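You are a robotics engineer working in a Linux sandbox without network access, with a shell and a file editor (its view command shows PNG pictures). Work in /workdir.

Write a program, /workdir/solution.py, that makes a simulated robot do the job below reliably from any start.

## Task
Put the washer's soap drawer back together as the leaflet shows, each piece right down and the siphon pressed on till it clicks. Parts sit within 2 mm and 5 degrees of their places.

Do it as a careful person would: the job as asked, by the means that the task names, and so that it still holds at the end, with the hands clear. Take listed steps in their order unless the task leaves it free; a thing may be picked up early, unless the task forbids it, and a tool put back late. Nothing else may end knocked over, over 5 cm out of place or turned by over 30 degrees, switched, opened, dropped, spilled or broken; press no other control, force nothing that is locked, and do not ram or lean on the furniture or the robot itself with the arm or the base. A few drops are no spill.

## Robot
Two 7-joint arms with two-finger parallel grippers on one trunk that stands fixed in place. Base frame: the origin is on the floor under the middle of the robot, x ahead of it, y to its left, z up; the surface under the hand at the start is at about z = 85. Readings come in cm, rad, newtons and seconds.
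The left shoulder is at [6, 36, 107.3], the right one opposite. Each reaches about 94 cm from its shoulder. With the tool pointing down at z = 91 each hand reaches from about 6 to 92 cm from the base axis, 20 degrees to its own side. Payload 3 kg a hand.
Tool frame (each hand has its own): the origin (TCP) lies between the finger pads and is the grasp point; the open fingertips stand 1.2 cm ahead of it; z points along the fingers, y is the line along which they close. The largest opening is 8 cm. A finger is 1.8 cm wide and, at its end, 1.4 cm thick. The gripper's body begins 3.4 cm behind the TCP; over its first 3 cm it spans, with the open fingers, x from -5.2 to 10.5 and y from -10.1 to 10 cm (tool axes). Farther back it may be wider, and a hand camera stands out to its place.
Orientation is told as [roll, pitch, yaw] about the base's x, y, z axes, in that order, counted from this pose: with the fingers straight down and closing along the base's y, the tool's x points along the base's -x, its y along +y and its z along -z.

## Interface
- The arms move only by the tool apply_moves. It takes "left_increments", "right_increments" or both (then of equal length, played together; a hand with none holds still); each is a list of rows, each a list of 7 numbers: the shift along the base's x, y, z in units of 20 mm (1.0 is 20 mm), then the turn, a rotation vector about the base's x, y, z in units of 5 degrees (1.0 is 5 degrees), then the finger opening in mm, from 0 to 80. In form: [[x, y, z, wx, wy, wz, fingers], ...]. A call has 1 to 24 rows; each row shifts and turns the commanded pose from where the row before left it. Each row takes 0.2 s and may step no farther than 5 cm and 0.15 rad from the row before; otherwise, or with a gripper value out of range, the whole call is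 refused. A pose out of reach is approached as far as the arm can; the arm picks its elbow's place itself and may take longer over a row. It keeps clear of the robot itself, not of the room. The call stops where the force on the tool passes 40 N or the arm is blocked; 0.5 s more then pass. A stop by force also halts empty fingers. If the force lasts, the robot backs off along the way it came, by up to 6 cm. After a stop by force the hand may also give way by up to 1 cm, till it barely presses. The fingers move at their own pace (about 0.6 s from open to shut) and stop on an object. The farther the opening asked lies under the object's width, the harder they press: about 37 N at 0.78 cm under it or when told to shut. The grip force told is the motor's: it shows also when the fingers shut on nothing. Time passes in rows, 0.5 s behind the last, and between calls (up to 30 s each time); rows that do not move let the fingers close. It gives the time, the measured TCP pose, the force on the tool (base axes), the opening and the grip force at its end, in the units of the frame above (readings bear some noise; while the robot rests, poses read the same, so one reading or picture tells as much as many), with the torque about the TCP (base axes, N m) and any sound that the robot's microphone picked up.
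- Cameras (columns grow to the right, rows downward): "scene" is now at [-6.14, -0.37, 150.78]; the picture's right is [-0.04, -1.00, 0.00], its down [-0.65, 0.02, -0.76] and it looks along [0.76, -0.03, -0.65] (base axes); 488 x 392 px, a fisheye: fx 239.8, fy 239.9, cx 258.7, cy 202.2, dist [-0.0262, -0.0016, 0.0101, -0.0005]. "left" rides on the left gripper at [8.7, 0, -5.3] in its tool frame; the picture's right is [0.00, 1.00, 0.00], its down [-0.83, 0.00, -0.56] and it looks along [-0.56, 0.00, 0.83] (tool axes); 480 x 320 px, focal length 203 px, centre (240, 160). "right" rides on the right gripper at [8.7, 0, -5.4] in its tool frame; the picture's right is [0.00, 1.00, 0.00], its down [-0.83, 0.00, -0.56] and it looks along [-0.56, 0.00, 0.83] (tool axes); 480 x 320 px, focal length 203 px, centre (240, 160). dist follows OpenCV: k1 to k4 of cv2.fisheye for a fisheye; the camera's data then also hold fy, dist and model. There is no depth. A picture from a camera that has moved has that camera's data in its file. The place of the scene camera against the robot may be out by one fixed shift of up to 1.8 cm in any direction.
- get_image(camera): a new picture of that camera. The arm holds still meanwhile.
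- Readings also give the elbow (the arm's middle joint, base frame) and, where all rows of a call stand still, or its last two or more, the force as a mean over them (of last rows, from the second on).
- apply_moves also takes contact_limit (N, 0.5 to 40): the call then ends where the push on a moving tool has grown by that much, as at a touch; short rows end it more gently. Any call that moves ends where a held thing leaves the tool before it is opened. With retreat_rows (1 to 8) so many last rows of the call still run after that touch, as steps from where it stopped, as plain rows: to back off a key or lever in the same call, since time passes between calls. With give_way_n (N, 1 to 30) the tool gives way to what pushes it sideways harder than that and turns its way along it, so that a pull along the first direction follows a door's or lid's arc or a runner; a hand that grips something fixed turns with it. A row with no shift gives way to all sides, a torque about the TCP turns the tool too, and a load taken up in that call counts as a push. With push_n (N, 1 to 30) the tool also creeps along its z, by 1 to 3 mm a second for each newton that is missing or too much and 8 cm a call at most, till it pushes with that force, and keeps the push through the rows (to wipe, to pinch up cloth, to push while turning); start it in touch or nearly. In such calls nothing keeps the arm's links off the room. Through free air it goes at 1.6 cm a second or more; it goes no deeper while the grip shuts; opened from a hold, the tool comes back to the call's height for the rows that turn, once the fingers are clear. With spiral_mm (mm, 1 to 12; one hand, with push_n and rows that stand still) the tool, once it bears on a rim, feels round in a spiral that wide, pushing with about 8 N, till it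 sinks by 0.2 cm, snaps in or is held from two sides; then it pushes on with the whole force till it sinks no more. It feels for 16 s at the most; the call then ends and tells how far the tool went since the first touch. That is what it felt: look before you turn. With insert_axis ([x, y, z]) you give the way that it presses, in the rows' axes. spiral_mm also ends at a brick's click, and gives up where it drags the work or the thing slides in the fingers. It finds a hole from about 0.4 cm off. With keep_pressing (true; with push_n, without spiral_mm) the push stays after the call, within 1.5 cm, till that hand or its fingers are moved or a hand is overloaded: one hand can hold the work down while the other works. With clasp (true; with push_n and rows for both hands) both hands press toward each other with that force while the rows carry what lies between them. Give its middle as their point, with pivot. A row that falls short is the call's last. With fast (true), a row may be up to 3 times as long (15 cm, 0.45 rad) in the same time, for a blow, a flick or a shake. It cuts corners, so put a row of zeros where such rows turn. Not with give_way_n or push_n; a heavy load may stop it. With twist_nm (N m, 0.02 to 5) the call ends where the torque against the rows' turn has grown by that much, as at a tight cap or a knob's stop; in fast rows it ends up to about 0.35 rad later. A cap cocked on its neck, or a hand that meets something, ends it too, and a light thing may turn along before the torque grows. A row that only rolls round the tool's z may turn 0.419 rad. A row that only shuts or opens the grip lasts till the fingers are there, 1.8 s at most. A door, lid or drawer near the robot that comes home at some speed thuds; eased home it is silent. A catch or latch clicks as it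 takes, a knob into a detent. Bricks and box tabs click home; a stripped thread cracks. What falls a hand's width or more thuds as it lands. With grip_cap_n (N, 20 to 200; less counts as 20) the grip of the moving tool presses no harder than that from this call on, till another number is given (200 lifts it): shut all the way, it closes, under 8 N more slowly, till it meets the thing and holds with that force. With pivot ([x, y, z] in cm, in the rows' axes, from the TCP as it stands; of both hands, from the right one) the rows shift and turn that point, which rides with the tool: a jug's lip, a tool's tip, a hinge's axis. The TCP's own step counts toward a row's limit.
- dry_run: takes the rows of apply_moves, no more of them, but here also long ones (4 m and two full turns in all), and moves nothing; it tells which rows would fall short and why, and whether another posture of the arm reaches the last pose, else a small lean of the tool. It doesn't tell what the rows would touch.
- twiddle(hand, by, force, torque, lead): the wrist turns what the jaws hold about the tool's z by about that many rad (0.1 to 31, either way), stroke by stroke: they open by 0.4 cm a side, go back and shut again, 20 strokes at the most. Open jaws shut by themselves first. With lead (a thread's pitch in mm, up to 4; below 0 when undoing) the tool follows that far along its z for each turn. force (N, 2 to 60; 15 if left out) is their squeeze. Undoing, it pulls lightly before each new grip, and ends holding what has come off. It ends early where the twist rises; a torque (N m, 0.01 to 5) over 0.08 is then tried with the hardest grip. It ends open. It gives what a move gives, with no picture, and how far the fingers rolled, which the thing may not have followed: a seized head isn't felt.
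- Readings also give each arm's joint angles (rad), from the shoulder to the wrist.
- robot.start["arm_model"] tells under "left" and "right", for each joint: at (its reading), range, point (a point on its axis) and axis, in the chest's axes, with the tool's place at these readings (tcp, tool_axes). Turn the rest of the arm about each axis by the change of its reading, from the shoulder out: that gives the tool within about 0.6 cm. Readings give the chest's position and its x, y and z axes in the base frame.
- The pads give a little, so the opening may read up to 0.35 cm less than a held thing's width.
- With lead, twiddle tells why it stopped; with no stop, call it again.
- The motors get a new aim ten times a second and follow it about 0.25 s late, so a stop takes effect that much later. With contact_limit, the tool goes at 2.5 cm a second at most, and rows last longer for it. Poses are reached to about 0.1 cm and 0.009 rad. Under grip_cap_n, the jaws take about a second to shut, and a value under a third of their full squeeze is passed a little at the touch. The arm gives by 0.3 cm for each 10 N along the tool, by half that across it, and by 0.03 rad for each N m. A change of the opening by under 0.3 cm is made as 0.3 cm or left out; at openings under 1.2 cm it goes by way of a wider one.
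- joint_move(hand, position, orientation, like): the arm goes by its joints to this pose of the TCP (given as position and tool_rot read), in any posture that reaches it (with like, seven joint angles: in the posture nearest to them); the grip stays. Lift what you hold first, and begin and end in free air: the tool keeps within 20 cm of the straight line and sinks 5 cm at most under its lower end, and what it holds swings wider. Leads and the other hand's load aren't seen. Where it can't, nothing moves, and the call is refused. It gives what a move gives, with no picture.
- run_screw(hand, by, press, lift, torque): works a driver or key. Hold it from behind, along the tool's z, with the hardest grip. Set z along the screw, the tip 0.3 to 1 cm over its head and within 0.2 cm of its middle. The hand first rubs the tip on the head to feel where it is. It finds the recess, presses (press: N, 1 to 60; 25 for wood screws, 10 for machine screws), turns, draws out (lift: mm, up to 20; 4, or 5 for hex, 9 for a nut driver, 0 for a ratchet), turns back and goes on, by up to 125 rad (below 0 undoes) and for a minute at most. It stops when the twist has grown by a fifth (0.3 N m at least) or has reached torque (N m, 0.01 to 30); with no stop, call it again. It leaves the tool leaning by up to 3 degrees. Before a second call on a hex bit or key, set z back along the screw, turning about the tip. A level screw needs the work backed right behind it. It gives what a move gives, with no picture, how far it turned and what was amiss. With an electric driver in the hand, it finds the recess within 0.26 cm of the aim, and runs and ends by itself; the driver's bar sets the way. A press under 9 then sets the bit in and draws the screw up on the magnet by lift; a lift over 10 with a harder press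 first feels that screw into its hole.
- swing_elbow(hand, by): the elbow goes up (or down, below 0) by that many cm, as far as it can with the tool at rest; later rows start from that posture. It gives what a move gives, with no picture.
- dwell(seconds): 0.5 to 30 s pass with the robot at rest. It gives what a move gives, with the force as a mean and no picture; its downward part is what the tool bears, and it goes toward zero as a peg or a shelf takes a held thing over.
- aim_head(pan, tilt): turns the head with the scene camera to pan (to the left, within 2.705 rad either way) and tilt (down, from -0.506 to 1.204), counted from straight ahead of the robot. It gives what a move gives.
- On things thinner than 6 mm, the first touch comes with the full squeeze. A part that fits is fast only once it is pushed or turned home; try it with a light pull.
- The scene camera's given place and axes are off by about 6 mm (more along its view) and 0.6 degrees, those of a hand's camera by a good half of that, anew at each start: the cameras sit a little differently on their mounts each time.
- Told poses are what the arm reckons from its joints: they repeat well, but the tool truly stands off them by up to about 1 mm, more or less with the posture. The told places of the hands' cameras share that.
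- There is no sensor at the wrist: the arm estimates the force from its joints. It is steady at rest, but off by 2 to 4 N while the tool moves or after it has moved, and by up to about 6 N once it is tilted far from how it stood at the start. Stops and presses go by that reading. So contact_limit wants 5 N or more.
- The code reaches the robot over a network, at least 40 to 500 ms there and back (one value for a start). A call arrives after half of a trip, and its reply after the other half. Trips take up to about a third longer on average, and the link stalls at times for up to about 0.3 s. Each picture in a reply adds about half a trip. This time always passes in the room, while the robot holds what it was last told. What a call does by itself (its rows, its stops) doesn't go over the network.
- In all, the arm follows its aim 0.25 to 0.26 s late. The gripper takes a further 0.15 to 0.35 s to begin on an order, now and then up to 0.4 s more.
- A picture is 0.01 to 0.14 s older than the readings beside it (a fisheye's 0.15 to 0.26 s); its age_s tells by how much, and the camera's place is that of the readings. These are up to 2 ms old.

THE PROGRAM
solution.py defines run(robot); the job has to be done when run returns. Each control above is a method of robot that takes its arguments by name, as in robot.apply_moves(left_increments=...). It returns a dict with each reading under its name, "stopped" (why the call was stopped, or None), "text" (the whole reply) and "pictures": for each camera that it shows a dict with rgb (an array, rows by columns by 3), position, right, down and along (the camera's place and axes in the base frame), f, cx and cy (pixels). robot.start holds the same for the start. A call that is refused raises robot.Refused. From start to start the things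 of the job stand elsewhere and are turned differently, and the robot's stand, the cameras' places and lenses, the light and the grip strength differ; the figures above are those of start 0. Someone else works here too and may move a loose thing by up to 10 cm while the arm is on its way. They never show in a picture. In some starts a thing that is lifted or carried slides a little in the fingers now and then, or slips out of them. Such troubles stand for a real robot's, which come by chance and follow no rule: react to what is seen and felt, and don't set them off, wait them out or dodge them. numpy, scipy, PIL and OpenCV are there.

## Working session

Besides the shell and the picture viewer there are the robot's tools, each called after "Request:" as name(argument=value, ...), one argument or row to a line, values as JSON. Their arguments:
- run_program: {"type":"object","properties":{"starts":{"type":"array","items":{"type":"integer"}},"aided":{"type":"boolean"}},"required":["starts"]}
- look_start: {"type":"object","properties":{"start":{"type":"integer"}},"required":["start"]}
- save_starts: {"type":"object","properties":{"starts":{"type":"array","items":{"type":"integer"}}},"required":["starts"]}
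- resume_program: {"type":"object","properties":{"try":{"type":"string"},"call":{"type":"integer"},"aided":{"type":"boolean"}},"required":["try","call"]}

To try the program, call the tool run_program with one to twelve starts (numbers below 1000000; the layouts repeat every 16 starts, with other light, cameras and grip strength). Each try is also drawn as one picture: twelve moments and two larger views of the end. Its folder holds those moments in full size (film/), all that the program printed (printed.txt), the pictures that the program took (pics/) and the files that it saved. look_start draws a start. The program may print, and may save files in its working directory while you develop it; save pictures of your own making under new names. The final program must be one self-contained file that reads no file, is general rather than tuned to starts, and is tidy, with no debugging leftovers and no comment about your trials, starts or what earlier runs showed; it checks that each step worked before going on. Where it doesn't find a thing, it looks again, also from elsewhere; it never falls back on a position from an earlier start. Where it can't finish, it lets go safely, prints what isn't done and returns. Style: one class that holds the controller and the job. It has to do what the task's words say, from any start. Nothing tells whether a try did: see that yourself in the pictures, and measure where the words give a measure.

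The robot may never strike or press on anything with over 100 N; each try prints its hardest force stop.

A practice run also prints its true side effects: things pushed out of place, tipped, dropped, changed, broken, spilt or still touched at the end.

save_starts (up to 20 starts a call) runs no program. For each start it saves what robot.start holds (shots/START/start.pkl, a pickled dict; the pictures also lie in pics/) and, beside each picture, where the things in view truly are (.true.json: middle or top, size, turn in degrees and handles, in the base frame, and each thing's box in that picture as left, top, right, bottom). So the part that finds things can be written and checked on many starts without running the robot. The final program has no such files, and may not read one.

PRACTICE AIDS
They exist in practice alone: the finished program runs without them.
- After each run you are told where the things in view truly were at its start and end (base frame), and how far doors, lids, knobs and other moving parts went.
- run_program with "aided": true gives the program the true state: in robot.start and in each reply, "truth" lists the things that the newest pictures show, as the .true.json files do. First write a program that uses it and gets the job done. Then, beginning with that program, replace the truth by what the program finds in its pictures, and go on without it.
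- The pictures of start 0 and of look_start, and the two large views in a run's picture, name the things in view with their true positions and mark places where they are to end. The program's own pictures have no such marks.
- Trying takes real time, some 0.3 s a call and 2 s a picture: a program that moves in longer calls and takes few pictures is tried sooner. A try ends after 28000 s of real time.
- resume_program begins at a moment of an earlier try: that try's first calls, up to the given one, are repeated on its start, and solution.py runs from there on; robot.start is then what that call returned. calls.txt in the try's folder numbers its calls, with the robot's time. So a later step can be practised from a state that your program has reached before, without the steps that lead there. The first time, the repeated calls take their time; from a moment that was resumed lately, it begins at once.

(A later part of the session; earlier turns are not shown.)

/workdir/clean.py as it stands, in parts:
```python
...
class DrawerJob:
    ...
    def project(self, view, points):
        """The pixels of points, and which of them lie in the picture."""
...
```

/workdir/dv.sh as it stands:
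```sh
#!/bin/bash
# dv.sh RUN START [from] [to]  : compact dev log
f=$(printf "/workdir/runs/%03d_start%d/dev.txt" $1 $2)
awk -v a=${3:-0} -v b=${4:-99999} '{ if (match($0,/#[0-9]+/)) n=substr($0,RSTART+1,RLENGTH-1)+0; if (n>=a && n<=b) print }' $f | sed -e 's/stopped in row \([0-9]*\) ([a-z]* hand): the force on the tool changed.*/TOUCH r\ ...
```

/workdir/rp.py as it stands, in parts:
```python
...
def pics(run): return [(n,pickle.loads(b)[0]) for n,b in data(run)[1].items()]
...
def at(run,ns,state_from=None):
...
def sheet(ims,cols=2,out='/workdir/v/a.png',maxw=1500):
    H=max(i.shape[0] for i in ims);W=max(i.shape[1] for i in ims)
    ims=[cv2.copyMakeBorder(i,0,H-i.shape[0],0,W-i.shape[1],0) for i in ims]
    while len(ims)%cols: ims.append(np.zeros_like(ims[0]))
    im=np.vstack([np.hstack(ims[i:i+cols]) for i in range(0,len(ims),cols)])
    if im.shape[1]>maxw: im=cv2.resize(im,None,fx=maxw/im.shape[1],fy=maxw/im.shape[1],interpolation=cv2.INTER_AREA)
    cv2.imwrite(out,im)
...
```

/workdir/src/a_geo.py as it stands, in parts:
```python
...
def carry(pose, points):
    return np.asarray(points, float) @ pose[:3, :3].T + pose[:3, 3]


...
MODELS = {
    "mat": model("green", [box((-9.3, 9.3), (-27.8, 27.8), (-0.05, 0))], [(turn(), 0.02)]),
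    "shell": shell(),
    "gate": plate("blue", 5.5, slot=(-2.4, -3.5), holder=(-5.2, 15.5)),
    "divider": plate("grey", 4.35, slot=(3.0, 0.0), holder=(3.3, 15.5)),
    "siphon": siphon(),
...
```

Request:
run_program(
  starts=[1,2,3,6,12,13],
  aided=true,
)

```text
start 1: the program ran to its end; ended at 529 s after 250 calls; force stops 0; side effects: none; picture: runs/012_start1/film.png
truly, at the start (base frame, cm): liquid gate middle [75.3, 21.5, 89.4], turned -90.0 degrees; drawer divider middle [83.8, 21.5, 89.4], turned -90.0 degrees; softener cover middle [75.2, -11.9, 87.3], turned -46.0 degrees; drawer front middle [81.3, 28.7, 89.6], turned -49.0 degrees; softener siphon middle [81.5, -20.8, 87.0], turned 6.0 degrees; button press lever middle [104.3, -10.1, 114.2], turned to -0.0 degrees (shut 0.0, open 45.0); soap drawer shell middle [80.5, 4.8, 88.6], turned -90.0 degrees; button blank middle [76.0, -43.0, 85.9], turned -90.0 degrees; laundry brush middle [76.0, 43.0, 87.1], turned -80.0 degrees; drawer kit board middle [80.5, 6.0, 86.2], turned -90.0 degrees
truly, at the end (base frame, cm): liquid gate middle [78.2, 1.2, 89.8], turned -90.0 degrees; drawer divider middle [83.5, 4.7, 89.8], turned -90.0 degrees; softener cover middle [83.5, -0.5, 91.7], turned -90.0 degrees; drawer front middle [80.4, 15.2, 89.8], turned -90.0 degrees; softener siphon middle [83.5, -2.4, 90.1], turned 168.0 degrees; laundry brush middle [76.0, 43.0, 87.1], turned -80.0 degrees; button blank middle [76.0, -43.0, 85.9], turned -90.0 degrees; laundry soap bar middle [76.0, 60.0, 86.7], turned -75.0 degrees; button blank middle [76.0, -47.0, 85.9], turned -90.0 degrees; button blank middle [76.0, -51.0, 85.9], turned -90.0 degrees; button tray middle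 [78.0, -47.0, 86.2], turned -90.0 degrees; belt buckle middle [80.5, -44.0, 85.7], turned -90.0 degrees; belt buckle middle [80.5, -50.0, 85.7], turned -90.0 degrees; ink pad middle [76.5, -63.0, 85.8], turned -90.0 degrees
truly, parts that move: button press lever turns from 0 (shut) to 45 (open) degrees: -0 at the start, -0 to -0 on the way, -0 at the end; press ram slides from 0 (shut) to 52 (open) mm: -0 at the start, -0 to -0 on the way, -0 at the end; ultrasonic timer turns from 0 (shut) to 270 (open) degrees: 0 at the start, 0 to 0 on the way, 0 at the end; sealer arm turns from -28 (shut) to 0 (open) degrees: -28 at the start, -28 to -28 on the way, -28 at the end; printer switch turns from 0 (shut) to 50 (open) degrees: -0 at the start, -0 to -0 on the way, -0 at the end
[220] Setback: the front has not gone home.
[250] The drawer is back together.
[250] cpu 37 calls 250 pictures 46

start 2: the program ran to its end; ended at 314 s after 163 calls; force stops 0; side effects: none; picture: runs/012_start2/film.png
truly, at the start (base frame, cm): liquid gate middle [65.3, 21.5, 89.4], turned -90.0 degrees; drawer divider middle [73.8, 21.5, 89.4], turned -90.0 degrees; softener cover middle [64.1, -22.9, 87.2], turned -51.0 degrees; drawer front middle [72.5, 28.9, 89.6], turned -56.0 degrees; softener siphon middle [78.9, -4.5, 87.0], turned 86.0 degrees; laundry brush middle [66.0, 43.0, 87.1], turned -80.0 degrees; leaflet middle [86.7, 20.0, 99.7], turned -90.0 degrees; soap drawer shell middle [70.5, 4.8, 88.6], turned -90.0 degrees
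truly, at the end (base frame, cm): liquid gate middle [68.3, 1.3, 89.8], turned -90.0 degrees; drawer divider middle [73.7, 4.8, 89.8], turned -90.0 degrees; softener cover middle [64.1, -22.9, 87.2], turned -51.0 degrees; drawer front middle [72.5, 28.9, 89.6], turned -56.0 degrees; softener siphon middle [74.2, -1.7, 89.9], turned -7.0 degrees; laundry brush middle [66.0, 43.0, 87.1], turned -80.0 degrees; button blank middle [66.0, -43.0, 85.9], turned -90.0 degrees; laundry soap bar middle [66.0, 60.0, 86.7], turned -75.0 degrees; button blank middle [66.0, -47.0, 85.9], turned -90.0 degrees; button tray middle [68.0, -47.0, 86.2], turned -90.0 degrees; button blank middle [66.0, -51.0, 85.9], turned -90.0 degrees; belt buckle middle [70.5, -44.0, 85.7], turned -90.0 degrees; belt buckle middle [70.5, -50.0, 85.7], turned -90.0 degrees; ink pad middle [66.5, -63.0, 85.8], turned -90.0 degrees; plastic jug middle [68.0, 75.9, 91.3], turned 90.0 degrees; paid stamp middle [66.0, -73.0, 88.9], turned -90.0 degrees
truly, parts that move: press ram slides from 0 (shut) to 52 (open) mm: -0 at the start, -0 to -0 on the way, -0 at the end; button press lever turns from 0 (shut) to 45 (open) degrees: -0 at the start, -0 to -0 on the way, -0 at the end; ultrasonic timer turns from 0 (shut) to 270 (open) degrees: 0 at the start, 0 to 0 on the way, 0 at the end; till key 1 slides from 0 (shut) to 3 (open) mm: -0 at the start, -0 to -0 on the way, -0 at the end; sealer arm turns from -28 (shut) to 0 (open) degrees: -28 at the start, -28 to -28 on the way, -28 at the end; printer switch turns from 0 (shut) to 50 (open) degrees: -0 at the start, -0 to -0 on the way, -0 at the end
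[108] Setback: the divider has not gone home.
[145] Setback: the siphon has slipped out of the fingers.
[161] Setback: there is no way to take the siphon.
[161] Setback: the right hand has no place to look from.
[161] Setback: the right hand has no place to look from.
[161] Setback: the right hand has no place to look from.
[161] Setback: the right hand has no place to look from.
[161] Setback: the right hand has no place to look from.
[161] Setback: the right hand has no place to look from.
[161] Setback: the right hand has no place to look from.
[161] Setback: the right hand has no place to look from.
[161] Setback: the right hand has no place to look from.
[161] Setback: the right hand has no place to look from.
[161] Setback: the right hand has no place to look from.
[161] Setback: the right hand has no place to look from.
[161] Setback: the right hand has no place to look from.
[161] Setback: the right hand has no place to look from.
[161] Setback: the right hand has no place to look from.
[161] Setback: the right hand has no place to look from.
[161] Setback: the right hand has no place to look from.
[161] Setback: the right hand has no place to look from.
[161] Setback: the right hand has no place to look from.
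[161] Setback: the right hand has no place to look from.
[161] Setback: the right hand has no place to look from.
[161] Setback: the right hand has no place to look from.
[161] Setback: the right hand has no place to look from.
[161] Setback: the right hand has no place to look from.
[161] Setback: the right hand has no place to look from.
[161] Setback: the right hand has no place to look from.
[161] Setback: the right hand has no place to look from.
[161] Setback: the right hand has no place to look from.
[161] Setback: the right hand has no place to look from.
[161] Setback: the right hand has no place to look from.
[161] Setback: the right hand has no place to look from.
[161] Setback: the right hand has no place to look from.
[161] Giving up: no way was found to fit the siphon.
[163] Not done: siphon, cover, front.
[163] cpu 37 calls 163 pictures 34

start 3: the program ran to its end; ended at 496 s after 247 calls; force stops 0; side effects: none; picture: runs/012_start3/film.png
truly, at the start (base frame, cm): liquid gate middle [65.3, 11.5, 89.4], turned -90.0 degrees; drawer divider middle [73.8, 11.5, 89.4], turned -90.0 degrees; softener cover middle [63.3, -31.2, 87.4], turned 46.0 degrees; drawer front middle [62.3, 20.7, 89.6], turned -68.0 degrees; softener siphon middle [87.3, -27.5, 85.9], turned -11.0 degrees; laundry brush middle [66.0, 33.0, 87.1], turned -80.0 degrees; leaflet middle [86.7, 10.0, 99.7], turned -90.0 degrees; button press lever middle [94.3, -20.1, 114.2], turned to -0.0 degrees (shut 0.0, open 45.0); soap drawer shell middle [70.5, -5.2, 88.6], turned -90.0 degrees; drawer kit board middle [70.5, -4.0, 86.2], turned -90.0 degrees; press ram middle [95.0, -17.0, 99.8], slid to -0.0 (shut 0.0, open 5.2); laundry soap bar middle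 [66.0, 50.0, 86.7], turned -75.0 degrees
truly, at the end (base frame, cm): liquid gate middle [68.2, -8.8, 89.8], turned -90.0 degrees; drawer divider middle [73.5, -5.2, 89.8], turned -90.0 degrees; softener cover middle [73.5, -10.4, 91.7], turned -90.0 degrees; drawer front middle [70.5, 5.2, 89.8], turned -90.0 degrees; softener siphon middle [73.5, -12.4, 90.1], turned -99.0 degrees; laundry brush middle [66.0, 33.0, 87.1], turned -80.0 degrees; button blank middle [66.0, -53.0, 85.9], turned -90.0 degrees; laundry soap bar middle [66.0, 50.0, 86.7], turned -75.0 degrees; button blank middle [66.0, -57.0, 85.9], turned -90.0 degrees; button tray middle [68.0, -57.0, 86.2], turned -90.0 degrees; button blank middle [66.0, -61.0, 85.9], turned -90.0 degrees; belt buckle middle [70.5, -54.0, 85.7], turned -90.0 degrees; belt buckle middle [70.5, -60.0, 85.7], turned -90.0 degrees; ink pad middle [66.5, -73.0, 85.8], turned -90.0 degrees; plastic jug middle [68.0, 65.9, 91.3], turned 90.0 degrees
truly, parts that move: button press lever turns from 0 (shut) to 45 (open) degrees: -0 at the start, -0 to -0 on the way, -0 at the end; press ram slides from 0 (shut) to 52 (open) mm: -0 at the start, -0 to -0 on the way, -0 at the end; ultrasonic timer turns from 0 (shut) to 270 (open) degrees: 0 at the start, 0 to 0 on the way, 0 at the end; sealer arm turns from -28 (shut) to 0 (open) degrees: -28 at the start, -28 to -28 on the way, -28 at the end; printer switch turns from 0 (shut) to 50 (open) degrees: -0 at the start, -0 to -0 on the way, -0 at the end; till drawer slides from 0 (shut) to 140 (open) mm: 0 at the start, 0 to 0 on the way, 0 at the end; till key 1 slides from 0 (shut) to 3 (open) mm: -0 at the start, -0 to -0 on the way, -0 at the end; till key 4 slides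 from 0 (shut) to 3 (open) mm: -0 at the start, -0 to -0 on the way, -0 at the end
[247] The drawer is back together.
[247] cpu 34 calls 247 pictures 44

start 6: the program ran to its end; ended at 328 s after 145 calls; force stops 0; side effects: none; picture: runs/012_start6/film.png
truly, at the start (base frame, cm): liquid gate middle [65.3, 11.5, 89.4], turned -90.0 degrees; drawer divider middle [73.8, 11.5, 89.4], turned -90.0 degrees; softener cover middle [68.2, -31.3, 87.3], turned -23.0 degrees; drawer front middle [75.7, 21.7, 89.6], turned 170.0 degrees; softener siphon middle [85.5, -17.4, 85.9], turned -129.0 degrees; laundry brush middle [66.0, 33.0, 87.1], turned -80.0 degrees; button press lever middle [94.3, -20.1, 114.2], turned to -0.0 degrees (shut 0.0, open 45.0); soap drawer shell middle [70.5, -5.2, 88.6], turned -90.0 degrees; button blank middle [66.0, -53.0, 85.9], turned -90.0 degrees; drawer kit board middle [70.5, -4.0, 86.2], turned -90.0 degrees
truly, at the end (base frame, cm): liquid gate middle [68.1, -8.7, 89.8], turned -90.0 degrees; drawer divider middle [73.5, -5.2, 89.8], turned -90.0 degrees; softener cover middle [68.2, -31.3, 87.3], turned -23.0 degrees; drawer front middle [75.7, 21.7, 89.6], turned 170.0 degrees; softener siphon middle [85.5, -17.4, 85.9], turned -129.0 degrees; laundry brush middle [66.0, 33.0, 87.1], turned -80.0 degrees; button blank middle [66.0, -53.0, 85.9], turned -90.0 degrees; laundry soap bar middle [66.0, 50.0, 86.7], turned -75.0 degrees; button blank middle [66.0, -57.0, 85.9], turned -90.0 degrees; button tray middle [68.0, -57.0, 86.2], turned -90.0 degrees; button blank middle [66.0, -61.0, 85.9], turned -90.0 degrees; belt buckle middle [70.5, -54.0, 85.7], turned -90.0 degrees; belt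 buckle middle [70.5, -60.0, 85.7], turned -90.0 degrees; ink pad middle [66.5, -73.0, 85.8], turned -90.0 degrees; plastic jug middle [68.0, 65.9, 91.3], turned 90.0 degrees
truly, parts that move: button press lever turns from 0 (shut) to 45 (open) degrees: -0 at the start, -0 to -0 on the way, -0 at the end; press ram slides from 0 (shut) to 52 (open) mm: -0 at the start, -0 to -0 on the way, -0 at the end; ultrasonic timer turns from 0 (shut) to 270 (open) degrees: 0 at the start, 0 to 0 on the way, 0 at the end; sealer arm turns from -28 (shut) to 0 (open) degrees: -28 at the start, -28 to -28 on the way, -28 at the end; printer switch turns from 0 (shut) to 50 (open) degrees: -0 at the start, -0 to -0 on the way, -0 at the end; till key 1 slides from 0 (shut) to 3 (open) mm: -0 at the start, -0 to -0 on the way, -0 at the end; till key 4 slides from 0 (shut) to 3 (open) mm: -0 at the start, -0 to -0 on the way, -0 at the end; till key 7 slides from 0 (shut) to 3 (open) mm: -0 at the start, -0 to -0 on the way, -0 at the end
[112] Setback: there is no way to take the siphon.
[129] Setback: there is no way to take the siphon.
[143] Giving up: there is no way to take the siphon.
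[145] Not done: siphon, cover, front.
[145] cpu 39 calls 145 pictures 33

start 12: the program ran to its end; ended at 742 s after 430 calls; force stops 0; side effects: none; picture: runs/012_start12/film.png
truly, at the start (base frame, cm): liquid gate middle [60.3, 11.5, 89.4], turned -90.0 degrees; drawer divider middle [68.8, 11.5, 89.4], turned -90.0 degrees; softener cover middle [62.3, -30.1, 87.3], turned 41.0 degrees; drawer front middle [65.4, 8.4, 89.6], turned -94.0 degrees; softener siphon middle [71.5, -18.6, 87.0], turned -130.0 degrees; laundry brush middle [61.0, 33.0, 87.1], turned -80.0 degrees; leaflet middle [81.7, 10.0, 99.7], turned -90.0 degrees; button press lever middle [89.3, -20.1, 114.2], turned to -0.0 degrees (shut 0.0, open 45.0); laundry soap bar middle [61.0, 50.0, 86.7], turned -75.0 degrees; button blank middle [61.0, -53.0, 85.9], turned -90.0 degrees; soap drawer shell middle [65.5, -5.2, 88.6], turned -90.0 degrees; print key middle [91.0, 37.0, 95.7], slid to -0.0 (shut 0.0, open 0.3); belt buckle middle [65.5, -54.0, 85.7], turned -90.0 degrees; press ram middle [90.0, -17.0, 99.8], slid to -0.0 (shut 0.0, open 5.2); button blank middle [61.0, -57.0, 85.9], turned -90.0 degrees; drawer kit board middle [65.5, -4.0, 86.2], turned -90.0 degrees
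truly, at the end (base frame, cm): liquid gate middle [63.2, -8.8, 89.8], turned -90.0 degrees; drawer divider middle [68.5, -5.3, 89.8], turned -90.0 degrees; softener cover middle [68.5, -10.4, 91.7], turned -90.0 degrees; drawer front middle [65.5, 5.2, 89.8], turned -90.0 degrees; softener siphon middle [68.5, -12.5, 90.1], turned -95.0 degrees; laundry brush middle [61.0, 33.0, 87.1], turned -80.0 degrees; button blank middle [61.0, -53.0, 85.9], turned -90.0 degrees; laundry soap bar middle [61.0, 50.0, 86.7], turned -75.0 degrees; button blank middle [61.0, -57.0, 85.9], turned -90.0 degrees; button tray middle [63.0, -57.0, 86.2], turned -90.0 degrees; button blank middle [61.0, -61.0, 85.9], turned -90.0 degrees; belt buckle middle [65.5, -54.0, 85.7], turned -90.0 degrees; belt buckle middle [65.5, -60.0, 85.7], turned -90.0 degrees; ink pad middle [61.5, -73.0, 85.8], turned -90.0 degrees; plastic jug middle [63.0, 65.9, 91.3], turned 90.0 degrees; ultrasonic timer middle [85.7, -41.5, 89.6], turned to 0.0 degrees (shut 0.0, open 270.0)
truly, parts that move: button press lever turns from 0 (shut) to 45 (open) degrees: -0 at the start, -0 to -0 on the way, -0 at the end; print key slides from 0 (shut) to 3 (open) mm: -0 at the start, -0 to -0 on the way, -0 at the end; press ram slides from 0 (shut) to 52 (open) mm: -0 at the start, -0 to -0 on the way, -0 at the end; ultrasonic timer turns from 0 (shut) to 270 (open) degrees: 0 at the start, 0 to 0 on the way, 0 at the end; printer switch turns from 0 (shut) to 50 (open) degrees: -0 at the start, -0 to -0 on the way, -0 at the end; till key 1 slides from 0 (shut) to 3 (open) mm: -0 at the start, -0 to -0 on the way, -0 at the end; sealer arm turns from -28 (shut) to 0 (open) degrees: -28 at the start, -28 to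 -28 on the way, -28 at the end
[65] Setback: the front has slipped out of the fingers.
[85] Setback: not where it was: front.
[140] Setback: not where it was: gate.
[188] Setback: not where it was: divider.
[250] Setback: the siphon has slipped out of the fingers.
[377] Setback: the front has slipped out of the fingers.
[430] The drawer is back together.
[430] cpu 67 calls 430 pictures 79

start 13: the program ran to its end; ended at 507 s after 298 calls; force stops 0; side effects: none; picture: runs/012_start13/film.png
truly, at the start (base frame, cm): liquid gate middle [60.3, 11.5, 89.4], turned -90.0 degrees; drawer divider middle [68.8, 11.5, 89.4], turned -90.0 degrees; softener cover middle [58.2, -26.2, 87.3], turned 95.0 degrees; drawer front middle [69.3, 23.5, 89.6], turned 6.0 degrees; softener siphon middle [74.6, -14.2, 87.0], turned -18.0 degrees; leaflet middle [81.7, 10.0, 99.7], turned -90.0 degrees; soap drawer shell middle [65.5, -5.2, 88.6], turned -90.0 degrees; laundry brush middle [61.0, 33.0, 87.1], turned -80.0 degrees; button press lever middle [89.3, -20.1, 114.2], turned to -0.0 degrees (shut 0.0, open 45.0); drawer kit board middle [65.5, -4.0, 86.2], turned -90.0 degrees; print key middle [91.0, 37.0, 95.7], slid to -0.0 (shut 0.0, open 0.3); press ram middle [90.0, -17.0, 99.8], slid to -0.0 (shut 0.0, open 5.2); laundry soap bar middle [61.0, 50.0, 86.7], turned -75.0 degrees
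truly, at the end (base frame, cm): liquid gate middle [63.3, -8.7, 89.8], turned -89.0 degrees; drawer divider middle [68.6, -5.1, 89.8], turned -89.0 degrees; softener cover middle [68.7, -10.4, 91.7], turned -89.0 degrees; drawer front middle [65.6, 5.3, 89.8], turned -89.0 degrees; softener siphon middle [68.7, -12.4, 90.1], turned -46.0 degrees; laundry brush middle [61.0, 33.0, 87.1], turned -80.0 degrees; button blank middle [61.0, -53.0, 85.9], turned -90.0 degrees; laundry soap bar middle [61.0, 50.0, 86.7], turned -75.0 degrees; button blank middle [61.0, -57.0, 85.9], turned -90.0 degrees; button tray middle [63.0, -57.0, 86.2], turned -90.0 degrees; button blank middle [61.0, -61.0, 85.9], turned -90.0 degrees; belt buckle middle [65.5, -54.0, 85.7], turned -90.0 degrees; belt buckle middle [65.5, -60.0, 85.7], turned -90.0 degrees; ink pad middle [61.5, -73.0, 85.8], turned -90.0 degrees; plastic jug middle [63.0, 65.9, 91.3], turned 90.0 degrees; ultrasonic timer middle [85.7, -41.5, 89.6], turned to 0.0 degrees (shut 0.0, open 270.0)
truly, parts that move: button press lever turns from 0 (shut) to 45 (open) degrees: -0 at the start, -0 to -0 on the way, -0 at the end; print key slides from 0 (shut) to 3 (open) mm: -0 at the start, -0 to -0 on the way, -0 at the end; press ram slides from 0 (shut) to 52 (open) mm: -0 at the start, -0 to -0 on the way, -0 at the end; till key 2 slides from 0 (shut) to 3 (open) mm: -0 at the start, -0 to -0 on the way, -0 at the end; sealer arm turns from -28 (shut) to 0 (open) degrees: -28 at the start, -28 to -28 on the way, -28 at the end; ultrasonic timer turns from 0 (shut) to 270 (open) degrees: 0 at the start, 0 to 0 on the way, 0 at the end
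[147] Setback: the left hand was stopped: out of reach.
[150] Setback: the left hand has no free way.
[153] Setback: the left hand has no free way.
[156] Setback: the left hand has no free way.
[159] Setback: the left hand has no free way.
[162] Setback: the left hand has no free way.
[298] The drawer is back together.
[298] cpu 39 calls 298 pictures 51
```

```bash
cd /workdir && ./dv.sh 12 2 100 162 | cut -c1-150; cat /tmp/rand.txt | cut -c1-260
```

```text
 #102 fit 1x2 0.53 divider [73.52 4.77 96.48] yaw -90.1 tilt 1.0 | err [ 0.02 -0.03 -0.02] yaw -90.0 tilt 1
 #102 fit 21x2 0.55 divider [73.51 4.77 96.49] yaw -90.2 tilt 5.0 | err [ 0.01 -0.03 -0.01] yaw -90.0 tilt 1
 hold change [ 0.14 -0.07 -0.07] [-0.24 -3.76 0.09] | divider [73.63 4.77 96.41] yaw -90.2 tilt 3.7 | err [ 0.13 -0.03 -0.09] yaw -90.0 tilt 1
 shell [70.63 4.81 88.47] yaw -90.1 tilt 0.1 | err [ 0.13 0.01 -0.13] yaw -90.0 tilt 0 0.83
 #105 fit 1x2 0.50 divider [73.53 4.83 95.02] yaw -90.1 tilt 3.8 | err [ 0.03 -0.07 -0.18] yaw -90.0 tilt 4
 #105 fit 21x2 0.53 divider [73.56 4.82 95.14] yaw -90.1 tilt 1.9 | err [ 0.06 -0.08 -0.06] yaw -90.0 tilt 4
 hold change [-0.08 0. -0.01] [ 0.1 -0.05 -0.03] | divider [73.68 4.82 95.04] yaw -90.1 tilt 0.4 | err [ 0.18 -0.08 -0.16] yaw -90.0 tilt 4
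 shell [70.59 4.8 88.46] yaw -90.1 tilt 0.0 | err [ 0.09 0. -0.14] yaw -90.0 tilt 0 0.82
 #107 left [73.54, 4.88, 97.03] F[3.7, 1.5, -1.4] gap 0.24 TOUCH r5
Setback: the divider has not gone home.
#108 t=208 INSERT divider left [73.56 4.86 92.54 -0.12 -6.2 -0.06] 1.5 tilt 0
 #118 fit 1x2 0.54 divider [73.44 4.77 96.3 ] yaw -90.2 tilt 1.2 | err [ 0.04 -0.03 -0. ] yaw -90.0 tilt 4
 #118 fit 21x2 0.56 divider [73.45 4.77 96.36] yaw -90.2 tilt 3.7 | err [ 0.05 -0.03 0.06] yaw -90.0 tilt 4
 hold change [-0.14 0.01 0.05] [-0.12 3.82 0.03] | divider [73.56 4.77 96.24] yaw -90.2 tilt 3.6 | err [ 0.16 -0.03 -0.06] yaw -90.0 tilt 4
 shell [70.61 4.8 88.45] yaw -90.1 tilt 0.0 | err [ 0.11 0. -0.15] yaw -90.0 tilt 0 0.81
 #121 fit 1x2 0.54 divider [73.53 4.79 95.04] yaw -90.3 tilt 1.6 | err [ 0.03 -0.01 -0.16] yaw -90.0 tilt 0
 #121 fit 21x2 0.54 divider [73.36 4.79 95.1 ] yaw -90.2 tilt 2.6 | err [-0.14 -0.01 -0.1 ] yaw -90.0 tilt 0
 hold change [ 0.28 -0.03 0.02] [-0.16 -2.23 0.08] | divider [73.5 4.79 95.05] yaw -90.3 tilt 2.2 | err [ 0. -0.01 -0.15] yaw -90.0 tilt 0
 shell [70.64 4.81 88.45] yaw -90.0 tilt 0.1 | err [ 0.14 0.01 -0.15] yaw -90.0 tilt 0 0.84
 #123 left [73.77, 4.85, 93.31] F[0.5, 1.0, 2.8] gap 0.24 
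 #124 left [73.73, 4.82, 92.64] F[-2.4, 1.4, 10.1] gap 0.24 
 #128 fit 1x2 0.34 divider [73.68 4.79 89.69] yaw -89.9 tilt 0.3 | err [-0.02 -0.01 -0.11] yaw -90.0 tilt 0
#128 t=239 PICK siphon right cost 5.0 open 3.9 w 2.3458056711141704 [78.64 -7.02 87.72 30.32 3.77 97.39] in piece [-0.84 -0.05 0.93] [0.87 0.13 0.48]
 #136 fit 1x1 0.68 siphon [78.68 -4.42 86.91] yaw -8.3 tilt 89.5 | err [-0.02 0.08 -0.09] yaw 172.0 tilt 90
 #139 right [78.37, -6.92, 89.23] F[-1.7, -0.6, 3.7] gap 4.0 
 #140 right [78.36, -6.94, 87.71] F[-0.4, -0.2, 2.7] gap 4.0 
#143 t=266 HANDOVER [50.55 -2.85 97.45 45.01 -0. 90. ] [ 50.55 2.85 98.31 -45.01 -0. -90. ]
 #145 right [69.25, -5.62, 96.51] F[-0.7, 0.9, 1.2] gap 0.0 stopped in row 6 (right hand): the held thing left the tool; the commanded pose is now the
Setback: the siphon has slipped out of the fingers.
#145 t=269 SEARCH siphon
 #161 fit 25x4 0.42 siphon [82.96 2.4 92.13] yaw 175.6 tilt 92.3 | err [8.76 4.1 2.23] yaw -7.0 tilt 157
Setback: there is no way to take the siphon.
#161 t=305 SEARCH siphon
Setback: the right hand has no place to look from.
#161 t=305 SEARCH siphon
Setback: the right hand has no place to look from.
#161 t=305 SEARCH siphon
Setback: the right hand has no place to look from.
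#161 t=305 SEARCH siphon
Setback: the right hand has no place to look from.
#161 t=305 SEARCH siphon
Setback: the right hand has no place to look from.
#161 t=305 SEARCH siphon
Setback: the right hand has no place to look from.
#161 t=305 SEARCH siphon
Setback: the right hand has no place to look from.
#161 t=305 SEARCH siphon
Setback: the right hand has no place to look from.
#161 t=305 SEARCH siphon
Setback: the right hand has no place to look from.
#161 t=305 SEARCH siphon
Setback: the right hand has no place to look from.
#161 t=305 SEARCH siphon
Setback: the right hand has no place to look from.
#161 t=305 SEARCH siphon
Setback: the right hand has no place to look from.
#161 t=305 SEARCH siphon
Setback: the right hand has no place to look from.
#161 t=305 SEARCH siphon
Setback: the right hand has no place to look from.
#161 t=305 SEARCH siphon
Setback: the right hand has no place to look from.
#161 t=305 SEARCH siphon
Setback: the right hand has no place to look from.
#161 t=305 SEARCH siphon
Setback: the right hand has no place to look from.
#161 t=305 SEARCH siphon
Setback: the right hand has no place to look from.
#161 t=305 SEARCH siphon
Setback: the right hand has no place to look from.
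#161 t=305 SEARCH siphon
Setback: the right hand has no place to look from.
#161 t=305 SEARCH siphon
Setback: the right hand has no place to look from.
#161 t=305 SEARCH siphon
Setback: the right hand has no place to look from.
#161 t=305 SEARCH siphon
Setback: the right hand has no place to look from.
#161 t=305 SEARCH siphon
Setback: the right hand has no place to look from.
#161 t=305 SEARCH siphon
Setback: the right hand has no place to look from.
#161 t=305 SEARCH siphon
Setback: the right hand has no place to look from.
#161 t=305 SEARCH siphon
Setback: the right hand has no place to look from.
#161 t=305 SEARCH siphon
Setback: the right hand has no place to look from.
#161 t=305 SEARCH siphon
Setback: the right hand has no place to look from.
#161 t=305 SEARCH siphon
Setback: the right hand has no place to look from.
#161 t=305 SEARCH siphon
Setback: the right hand has no place to look from.
#161 t=305 SEARCH siphon
Setback: the right hand has no place to look from.
Giving up: no way was found to fit the siphon.
Not done: siphon, cover, front.
cpu 37 calls 163 pictures 34
18 [70.5  6. ] f[-0.  21.2]171 s[ 14.5 -11.3]-19 c[ -7.3 -25.3]-95 7s gat-l(0.3,0.0) in0.0 div-l(0.3,0.6) in0.0 | Setback: there is no way to take the siphon. Giving up: there is no way to take the siphon. FAIL
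27 [60.5  1. ] f[-10.8  15.2]105 s[14.  -9.6]5 c[ 10.8 -23.9]66 72s gat-l(0.3,0.0) in0.0 div-l(0.3,0.0) in0.0 | Setback: there is no way to take the siphon. Giving up: there is no way to take the siphon. FAIL
28 [65.5 -4. ] f[ 3.5 26.2]-85 s[ 13.7 -10. ]-168 c[ -9.3 -29.2]118 12s gat-l(0.3,0.0) in0.0 div-l(0.3,0.9) in0.2 | Setback: there is no way to take the siphon. Giving up: there is no way to take the siphon. FAIL
33 [80.5  6. ] f[ 2.1 24.9]7 s[ -8.1 -10.3]107 c[  1.6 -23.5]144 12s gat-l(0.3,0.2) in0.2 div-l(0.3,0.4) in0.6 sip-l(6.8,1.6) HO in1.3 cov-r(0.8,0.0) ASIDE cov-l(0.8,5.1) cov-l(0.8,3.6) cov-l(0.8,7.1) cov-l(0.8,5.6) cov-l(0.8,9.1) cov-l(0.8,7.6) cov-l(0.8,11.1
34 [70.5  6. ] f[-10.9  26. ]87 s[ 13.8 -11.1]-172 c[  4.3 -22.7]-76 15s gat-l(0.3,0.0) in0.0 div-l(0.3,0.0) in0.0 sip-r(1.4,5.4) ASIDE sip-r(1.8,0.9) HO in1.2 cov-r(0.8,0.0) in1.9t4 fro-l(1.6,0.0) in1.8 | Setback: there is no way to take the siphon. OK
35 [70.5 -4. ] f[ 4.4 25. ]59 s[ -8.8 -29.4]-150 c[ 11.5 -24.6]0 5s gat-l(0.3,0.0) in0.1 div-l(0.3,1.5) in0.2 sip-r(1.8,2.0) HO in2.1 | Setback: there is no way to take the cover. Giving up: there is no way to take the cover. FAIL
46 [70.5 -4. ] f[-0.4 26.9]31 s[ 10.2 -11.5]180 c[  3.8 -18.4]-176 14s gat-l(0.3,0.0) in0.1 div-l(0.3,0.2) in0.2 sip-r(2.3,6.6) ASIDE sip-l(1.8,2.0) HO in0.7 cov-r(0.8,1.3) in1.3 fro-l(1.6,0.0) in1.1 | Setback: there is no way to take the siphon. OK
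49 [80.5  6. ] f[-4.8 21.5]141 s[11.  -9.1]-177 c[  3.7 -20.2]5 1s gat-l(0.3,0.2) in0.2 div-l(0.3,0.3) in1.3 | Setback: there is no way to take the siphon. Giving up: there is no way to take the siphon. FAIL
51 [70.5 -4. ] f[ 2.7 23.7]152 s[ 15.5 -17.8]-95 c[  0.8 -16.4]-75 8s gat-l(0.3,0.0) in0.1 div-l(0.3,0.2) in0.2 sip-r(6.8,4.6) HO in1.3 cov-r(3.3,1.5) ASIDE cov-r(0.8,0.0) in1.3 fro-l(1.6,0.0) in1.6 | Setback: there is no way to take the siphon. OK
56 [70.5  6. ] f[-0.7 23.5]146 s[ 14.2 -21.5]-164 c[  6.7 -17.5]-64 4s gat-l(0.3,0.0) in0.0 div-l(0.3,1.5) in0.0 sip-r(1.8,1.9) HO in1.4 | Setback: there is no way to take the cover. Giving up: there is no way to take the cover. FAIL
57 [70.5  1. ] f[ 2.5 27.4]-148 s[ 14.3 -12. ]-90 c[  1.6 -19.8]85 4s gat-l(0.3,0.0) in0.0 div-l(0.3,0.0) in0.0 | Setback: there is no way to take the siphon. Giving up: there is no way to take the siphon. FAIL
61 [65.5 -4. ] f[ 1.1 18.9]-1 s[  2.6 -28.4]-60 c[ 12.  -15.8]69 7s gat-l(0.3,2.6) in0.0 fro-l(1.6,0.4) ASIDE div-l(0.3,0.0) in0.0 sip-r(1.8,0.6) HO in1.4 | Setback: there is no way to take the cover. Giving up: there is no way to take the cover. FAIL
69 [65.5  6. ] f[-1.7 19. ]3 s[ 15.  -12.7]-114 c[  4.9 -18.2]-106 9s fro-l(1.6,0.0) ASIDE gat-l(0.3,0.0) in0.0 div-l(0.3,0.0) in0.0 | Setback: there is no way to take the siphon. Giving up: there is no way to take the siphon. FAIL
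82 [70.5  6. ] f[ 6.  25.7]78 s[ -4.  -23.6]-17 c[ 11.6 -23.9]-22 4s gat-l(0.3,0.0) in0.0 div-l(0.3,0.9) in0.0 sip-r(1.8,0.1) HO in1.2 | Setback: there is no way to take the cover. Giving up: there is no way to take the cover. FAIL
86 [70.5 -4. ] f[-1.5 27.7]-141 s[ 16.5 -16.2]-97 c[  1.3 -21.8]180 4s gat-l(0.3,0.0) in0.1 div-l(0.3,0.2) in0.2 | Setback: there is no way to take the siphon. Giving up: there is no way to take the siphon. FAIL
```

```bash
cd /workdir && ./dv.sh 12 12 60 430 | grep -v "^ *shell\|hold change\|dry:" | cut -c1-135 | awk 'NR<=200' | grep -v "F\[.*gap [0-9.]* *$"
```

```text
 #65 left [65.32, 8.79, 99.67] F[0.7, -0.4, -0.7] gap 0.0 stopped in row 6 (left hand): the held thing left the tool; the commanded pos
Setback: the front has slipped out of the fingers.
#65 t=132 SEARCH front
 #80 fit 37x4 0.47 front [64.69 9.96 89.82] yaw -92.9 tilt 9.7 | err [-0.21 0.36 0.02] yaw -94.0 tilt 18
#80 t=155 PICK front left cost 0.1 open 3.2 w 1.6 [64.75 10.82 92.86 -9.9 -8.1 -2.18] in piece [-0.06 0. 6.64] [ 0.17 0. -0.98]
 #85 fit 1x1 0.25 front [64.77 9.9 89.85] yaw -93.5 tilt 10.4 | err [-0.13 0.3 0.05] yaw -94.0 tilt 18
Setback: not where it was: front.
#85 t=168 SEARCH front
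 #100 fit 37x4 0.47 front [64.72 9.92 89.84] yaw -93.0 tilt 11.0 | err [-0.18 0.32 0.04] yaw -94.0 tilt 18
#100 t=191 PICK front left cost 0.1 open 3.2 w 1.6 [ 64.91 10.85 92.85 -10.17 12.04 -4.12] in piece [0.06 0. 6.64] [-0.17 0. -0.98]
 #105 fit 1x1 0.39 front [64.75 9.89 89.86] yaw -93.6 tilt 11.5 | err [-0.15 0.29 0.06] yaw -94.0 tilt 18
#112 t=216 ASIDE front
 #118 left [45.5, 18.3, 91.88] F[0.5, -1.6, 1.8] gap 1.53 TOUCH r9
#120 t=229 SEARCH front
 #136 fit 37x4 0.87 front [45.24 17.91 88.55] yaw -92.8 tilt 0.1 | err [-0.16 0.01 0.05] yaw -93.0 tilt 0
#136 t=252 PICK gate left cost 0.0 open 1.9 w 0.3 [60.17 11.52 92.23 0.6 0.05 0.13] in piece [0. 0. 6.1] [ 0. 0. -1.]
 #140 fit 1x1 0.29 gate [60.16 11.47 89.43] yaw -89.4 tilt 0.6 | err [-0.14 -0.33 0.03] yaw -90.0 tilt 8
 #140 fit 1x1 0.46 divider [68.64 11.68 89.39] yaw -89.7 tilt 0.1 | err [-0.16 -0.02 -0.01] yaw -90.0 tilt 4
 #140 fit 1x1 0.68 front [45.22 17.9 88.52] yaw -92.9 tilt 0.2 | err [-0.18 0. 0.02] yaw -93.0 tilt 0
Setback: not where it was: gate.
#140 t=262 SEARCH gate
 #154 fit 2x4 0.85 gate [60.17 11.84 89.45] yaw -89.8 tilt 8.1 | err [-0.13 0.04 0.05] yaw -90.0 tilt 8
#154 t=281 PICK gate left cost 0.1 open 1.9 w 0.3 [60.12 12.25 92.36 -7.96 -9.91 0.86] in piece [-0.06 0. 6.24] [ 0.17 0. -0.98]
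 #159 fit 1x1 0.78 gate [60.11 11.82 89.45] yaw -89.6 tilt 7.8 | err [-0.19 0.02 0.05] yaw -90.0 tilt 8
 #159 fit 1x1 0.41 divider [68.64 11.71 89.38] yaw -90.3 tilt 0.1 | err [-0.16 0.01 -0.02] yaw -90.0 tilt 4
#166 t=303 INSERT gate left [ 62.93 -8.64 92.68 0.05 -10.09 0.15] 1.5 tilt 0
 #174 fit 1x2 0.74 gate [63.09 -8.7 96.38] yaw -89.3 tilt 1.0 | err [-0.01 0. 0.08] yaw -90.0 tilt 0
 #177 left [62.81, -8.67, 92.78] F[0.2, 0.3, 1.3] gap 0.21 TOUCH r8
 #181 fit 1x2 0.64 gate [62.93 -8.67 89.81] yaw -89.4 tilt 0.3 | err [-0.07 0.03 0.01] yaw -90.0 tilt 0
#181 t=324 PICK divider left cost 0.0 open 1.9 w 0.3 [68.59 11.54 92.34 0.2 -9.94 0.24] in piece [-0.06 0. 6.24] [ 0.17 0. -0.98]
 #188 fit 1x1 0.34 divider [68.65 11.63 89.4 ] yaw -89.2 tilt 0.1 | err [-0.15 -0.07 -0. ] yaw -90.0 tilt 4
Setback: not where it was: divider.
#188 t=335 SEARCH divider
 #203 fit 14x4 0.73 divider [68.7 11.72 89.44] yaw -90.2 tilt 3.7 | err [-0.1 0.02 0.04] yaw -90.0 tilt 4
#203 t=361 PICK divider left cost 0.2 open 1.9 w 0.3 [ 68.56 11.92 92.47 -3.6 -20.42 0.44] in piece [-0.12 0. 6.34] [ 0.34 0. -0.94]
 #207 fit 1x1 0.67 divider [68.63 11.67 89.44] yaw -89.9 tilt 3.7 | err [-0.17 -0.03 0.04] yaw -90.0 tilt 4
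#214 t=379 INSERT divider left [ 68.22 -5.18 92.9 0.13 -19.98 0.12] 1.5 tilt 0
 #222 fit 1x2 0.53 divider [68.47 -5.18 96.47] yaw -89.6 tilt 0.5 | err [-0.13 0.02 0.07] yaw -90.0 tilt 1
 #222 fit 21x2 0.54 divider [68.49 -5.18 96.57] yaw -89.6 tilt 0.4 | err [-0.11 0.02 0.17] yaw -90.0 tilt 1
 #229 fit 1x2 0.40 divider [68.31 -5.27 89.8 ] yaw -90.4 tilt 0.2 | err [-0.09 0.03 -0. ] yaw -91.0 tilt 0
#229 t=400 PICK siphon right cost 8.4 open 4.7 w 3.117691453623979 [ 72.03 -17.82 87.96 29.7 -2.75 -95.5 ] in piece [-0.84 0.09 2.55] [
 #238 fit 1x1 0.79 siphon [ 71.3 -18.38 87.12] yaw 144.5 tilt 89.8 | err [-0.1 0.12 0.12] yaw 145.0 tilt 90
#244 t=428 HANDOVER [45.41 -1.15 96.46 37.58 -0. 90. ] [ 45.41 1.15 99.7 -37.58 -0. -90. ]
 #250 right [45.48, -1.12, 96.46] F[0.2, 1.6, 0.5] gap 0.0 stopped in row 2 (right hand): the held thing left the tool; the commanded p
Setback: the siphon has slipped out of the fingers.
#250 t=443 SEARCH siphon
 #268 fit 25x4 0.91 siphon [39.73 3.6 86.02] yaw 12.0 tilt 89.8 | err [-0.17 0. 0.12] yaw 12.0 tilt 90
#268 t=471 PICK siphon right cost 0.0 open 3.4 w 1.8 [ 40.21 1.35 86.56 0.19 0.04 101.99] in piece [-0.55 0. 1.1 ] [1. 0. 0.]
 #276 fit 1x1 0.87 siphon [39.82 3.71 86.02] yaw 12.2 tilt 89.8 | err [-0.08 0.11 0.12] yaw 12.0 tilt 90
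 #276 fit 1x1 0.55 front [45.31 18. 88.54] yaw -92.8 tilt 0.1 | err [-0.09 0.1 0.04] yaw -93.0 tilt 0
#283 t=503 HANDOVER [45.41 -2.5 96.88 30.04 -0. 90. ] [ 45.41 2.5 99.28 -30.04 -0. -90. ]
 #291 fit 1x2 0.42 siphon [45.37 -0.18 97.49] yaw -0.0 tilt 60.8 | err [-0.03 0.02 0.09] yaw -11.0 tilt 60
 #291 fit 21x2 0.43 siphon [45.33 -0.17 97.8 ] yaw -0.1 tilt 71.4 | err [-0.07 0.03 0.4 ] yaw -11.0 tilt 60
#301 t=534 INSERT siphon left [ 68.09 -12.47 93.29 7.73 -28.97 -165.19] 2.5999999999999996 tilt 0
 #313 fit 1x2 0.70 siphon [ 68.55 -12.3 95.02] yaw -75.1 tilt 10.0 | err [-0.05 -0. 0.02] yaw -95.0 tilt 11
 #316 fit 1x2 0.74 siphon [ 68.35 -12.37 94.14] yaw -75.5 tilt 0.5 | err [-0.05 0.03 0.14] yaw -96.0 tilt 0
 #319 left [68.57, -12.37, 93.57] F[0.0, -1.4, 1.6] gap 1.28 TOUCH r8
 #325 left [68.57, -12.41, 93.44] F[-4.4, 3.5, 19.8] gap 1.28 heard: snap
 #329 fit 1x2 0.62 siphon [ 68.39 -12.46 90.26] yaw -90.3 tilt 0.2 | err [-0.11 0.04 0.16] yaw -95.0 tilt 0
#329 t=574 PICK cover right cost 0.0 open 2.4 w 0.8 [ 60.57 -31.49 88.48 0.63 -0.06 40.94] in piece [0. 2.2 2.3] [ 0. 0. -1.]
 #337 fit 1x1 0.76 cover [ 62.25 -29.97 87.46] yaw 41.0 tilt 0.5 | err [-0.05 0.13 0.16] yaw 41.0 tilt 0
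#344 t=602 INSERT cover right [ 68.34 -8.26 92.86 0.04 -0.1 -90.3 ] 2.0 tilt 0
 #354 fit 1x2 0.58 cover [ 68.32 -10.33 96.13] yaw -90.0 tilt 0.7 | err [0.02 0.07 0.03] yaw -90.0 tilt 0
 #354 fit 21x2 0.59 cover [ 68.32 -10.34 96.11] yaw -90.0 tilt 0.8 | err [0.02 0.06 0.01] yaw -90.0 tilt 0
 #357 right [68.55, -8.28, 92.91] F[-1.1, 0.7, 1.9] gap 0.71 TOUCH r9
 #361 fit 1x2 0.76 cover [ 68.49 -10.38 91.84] yaw -90.2 tilt 0.1 | err [-0.01 0.02 0.14] yaw -90.0 tilt 0
#361 t=629 PICK front left cost 0.0 open 3.2 w 1.6 [45.26 18.26 91.55 -0.04 0.06 -2.76] in piece [0. 0. 6.5] [ 0. 0. -1.]
 #367 fit 1x1 0.90 front [45.32 17.88 88.55] yaw -92.7 tilt 0.3 | err [-0.08 -0.02 0.05] yaw -93.0 tilt 0
#374 t=652 INSERT front left [65.47 5.67 92.72 0.02 0.16 0.06] 2.8 tilt 0
 #377 left [54.95, 12.22, 100.95] F[-0.2, -0.1, 1.3] gap 0.0 stopped in row 6 (left hand): the held thing left the tool; the commanded 
Setback: the front has slipped out of the fingers.
#377 t=655 SEARCH front
 #390 fit 37x4 0.83 front [49.07 14.37 89.11] yaw -76.4 tilt 4.6 | err [-0.03 -0.03 0.11] yaw -76.0 tilt 5
#390 t=672 PICK front left cost 0.0 open 3.2 w 1.6 [48.74 14.71 92.09 0.03 -4.63 13.62] in piece [0. 0. 6.5] [ 0. 0. -1.]
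 #395 fit 1x1 0.90 front [49.07 14.35 89.09] yaw -76.3 tilt 4.3 | err [-0.03 -0.05 0.09] yaw -76.0 tilt 5
#402 t=699 INSERT front left [65.49 5.67 92.8 0.03 0.05 0.06] 2.8 tilt 0
 #411 fit 1x2 0.81 front [65.49 5.31 96.67] yaw -89.8 tilt 1.1 | err [-0.11 0.01 0.07] yaw -90.0 tilt 1
 #414 left [65.48, 5.62, 93.17] F[0.5, -0.6, 1.1] gap 1.53 TOUCH r6
 #418 fit 1x2 0.76 front [65.47 5.2 89.83] yaw -89.7 tilt 0.5 | err [-0.03 0. 0.03] yaw -90.0 tilt 1
 #428 fit 1x2 0.74 gate [63.12 -8.78 89.87] yaw -89.6 tilt 0.6 | err [-0.08 0.02 0.07] yaw -90.0 tilt 0
 #428 fit 1x2 0.54 divider [68.44 -5.33 89.8 ] yaw -90.1 tilt 0.3 | err [-0.06 -0.03 0. ] yaw -90.0 tilt 0
 #428 fit 1x2 0.76 cover [ 68.44 -10.33 91.93] yaw -90.2 tilt 0.6 | err [-0.06 0.07 0.23] yaw -90.0 tilt 0
 #428 fit 1x2 0.85 front [65.43 5.19 89.87] yaw -90.0 tilt 0.3 | err [-0.07 -0.01 0.07] yaw -90.0 tilt 1
The drawer is back together.
cpu 67 calls 430 pictures 79
```

```bash
cd /workdir
python3 - <<'E'
from rp import *
run=(12,2); ns=[p[0] for p in pics(run)][-4:]
j,v=at(run,ns)
ims=[]
for w in v:
    q=j.project(w,carry(j.places['shell'],MODELS['shell'].corners))[0]; a=np.maximum(q.min(0)-15,0).astype(int); b=(q.max(0)+15).astype(int)
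    im=w.picture['rgb'][a[1]:b[1],a[0]:b[0],::-1]; m=np.dstack([w.match[c][a[1]:b[1],a[0]:b[0]] for c in('blue','grey','white')])*255
    ims+=[cv2.resize(np.hstack([im,m.astype(np.uint8)]),None,fx=2,fy=2,interpolation=cv2.INTER_CUBIC)]
sheet(ims,2)
E
```

```text
(no output)
```

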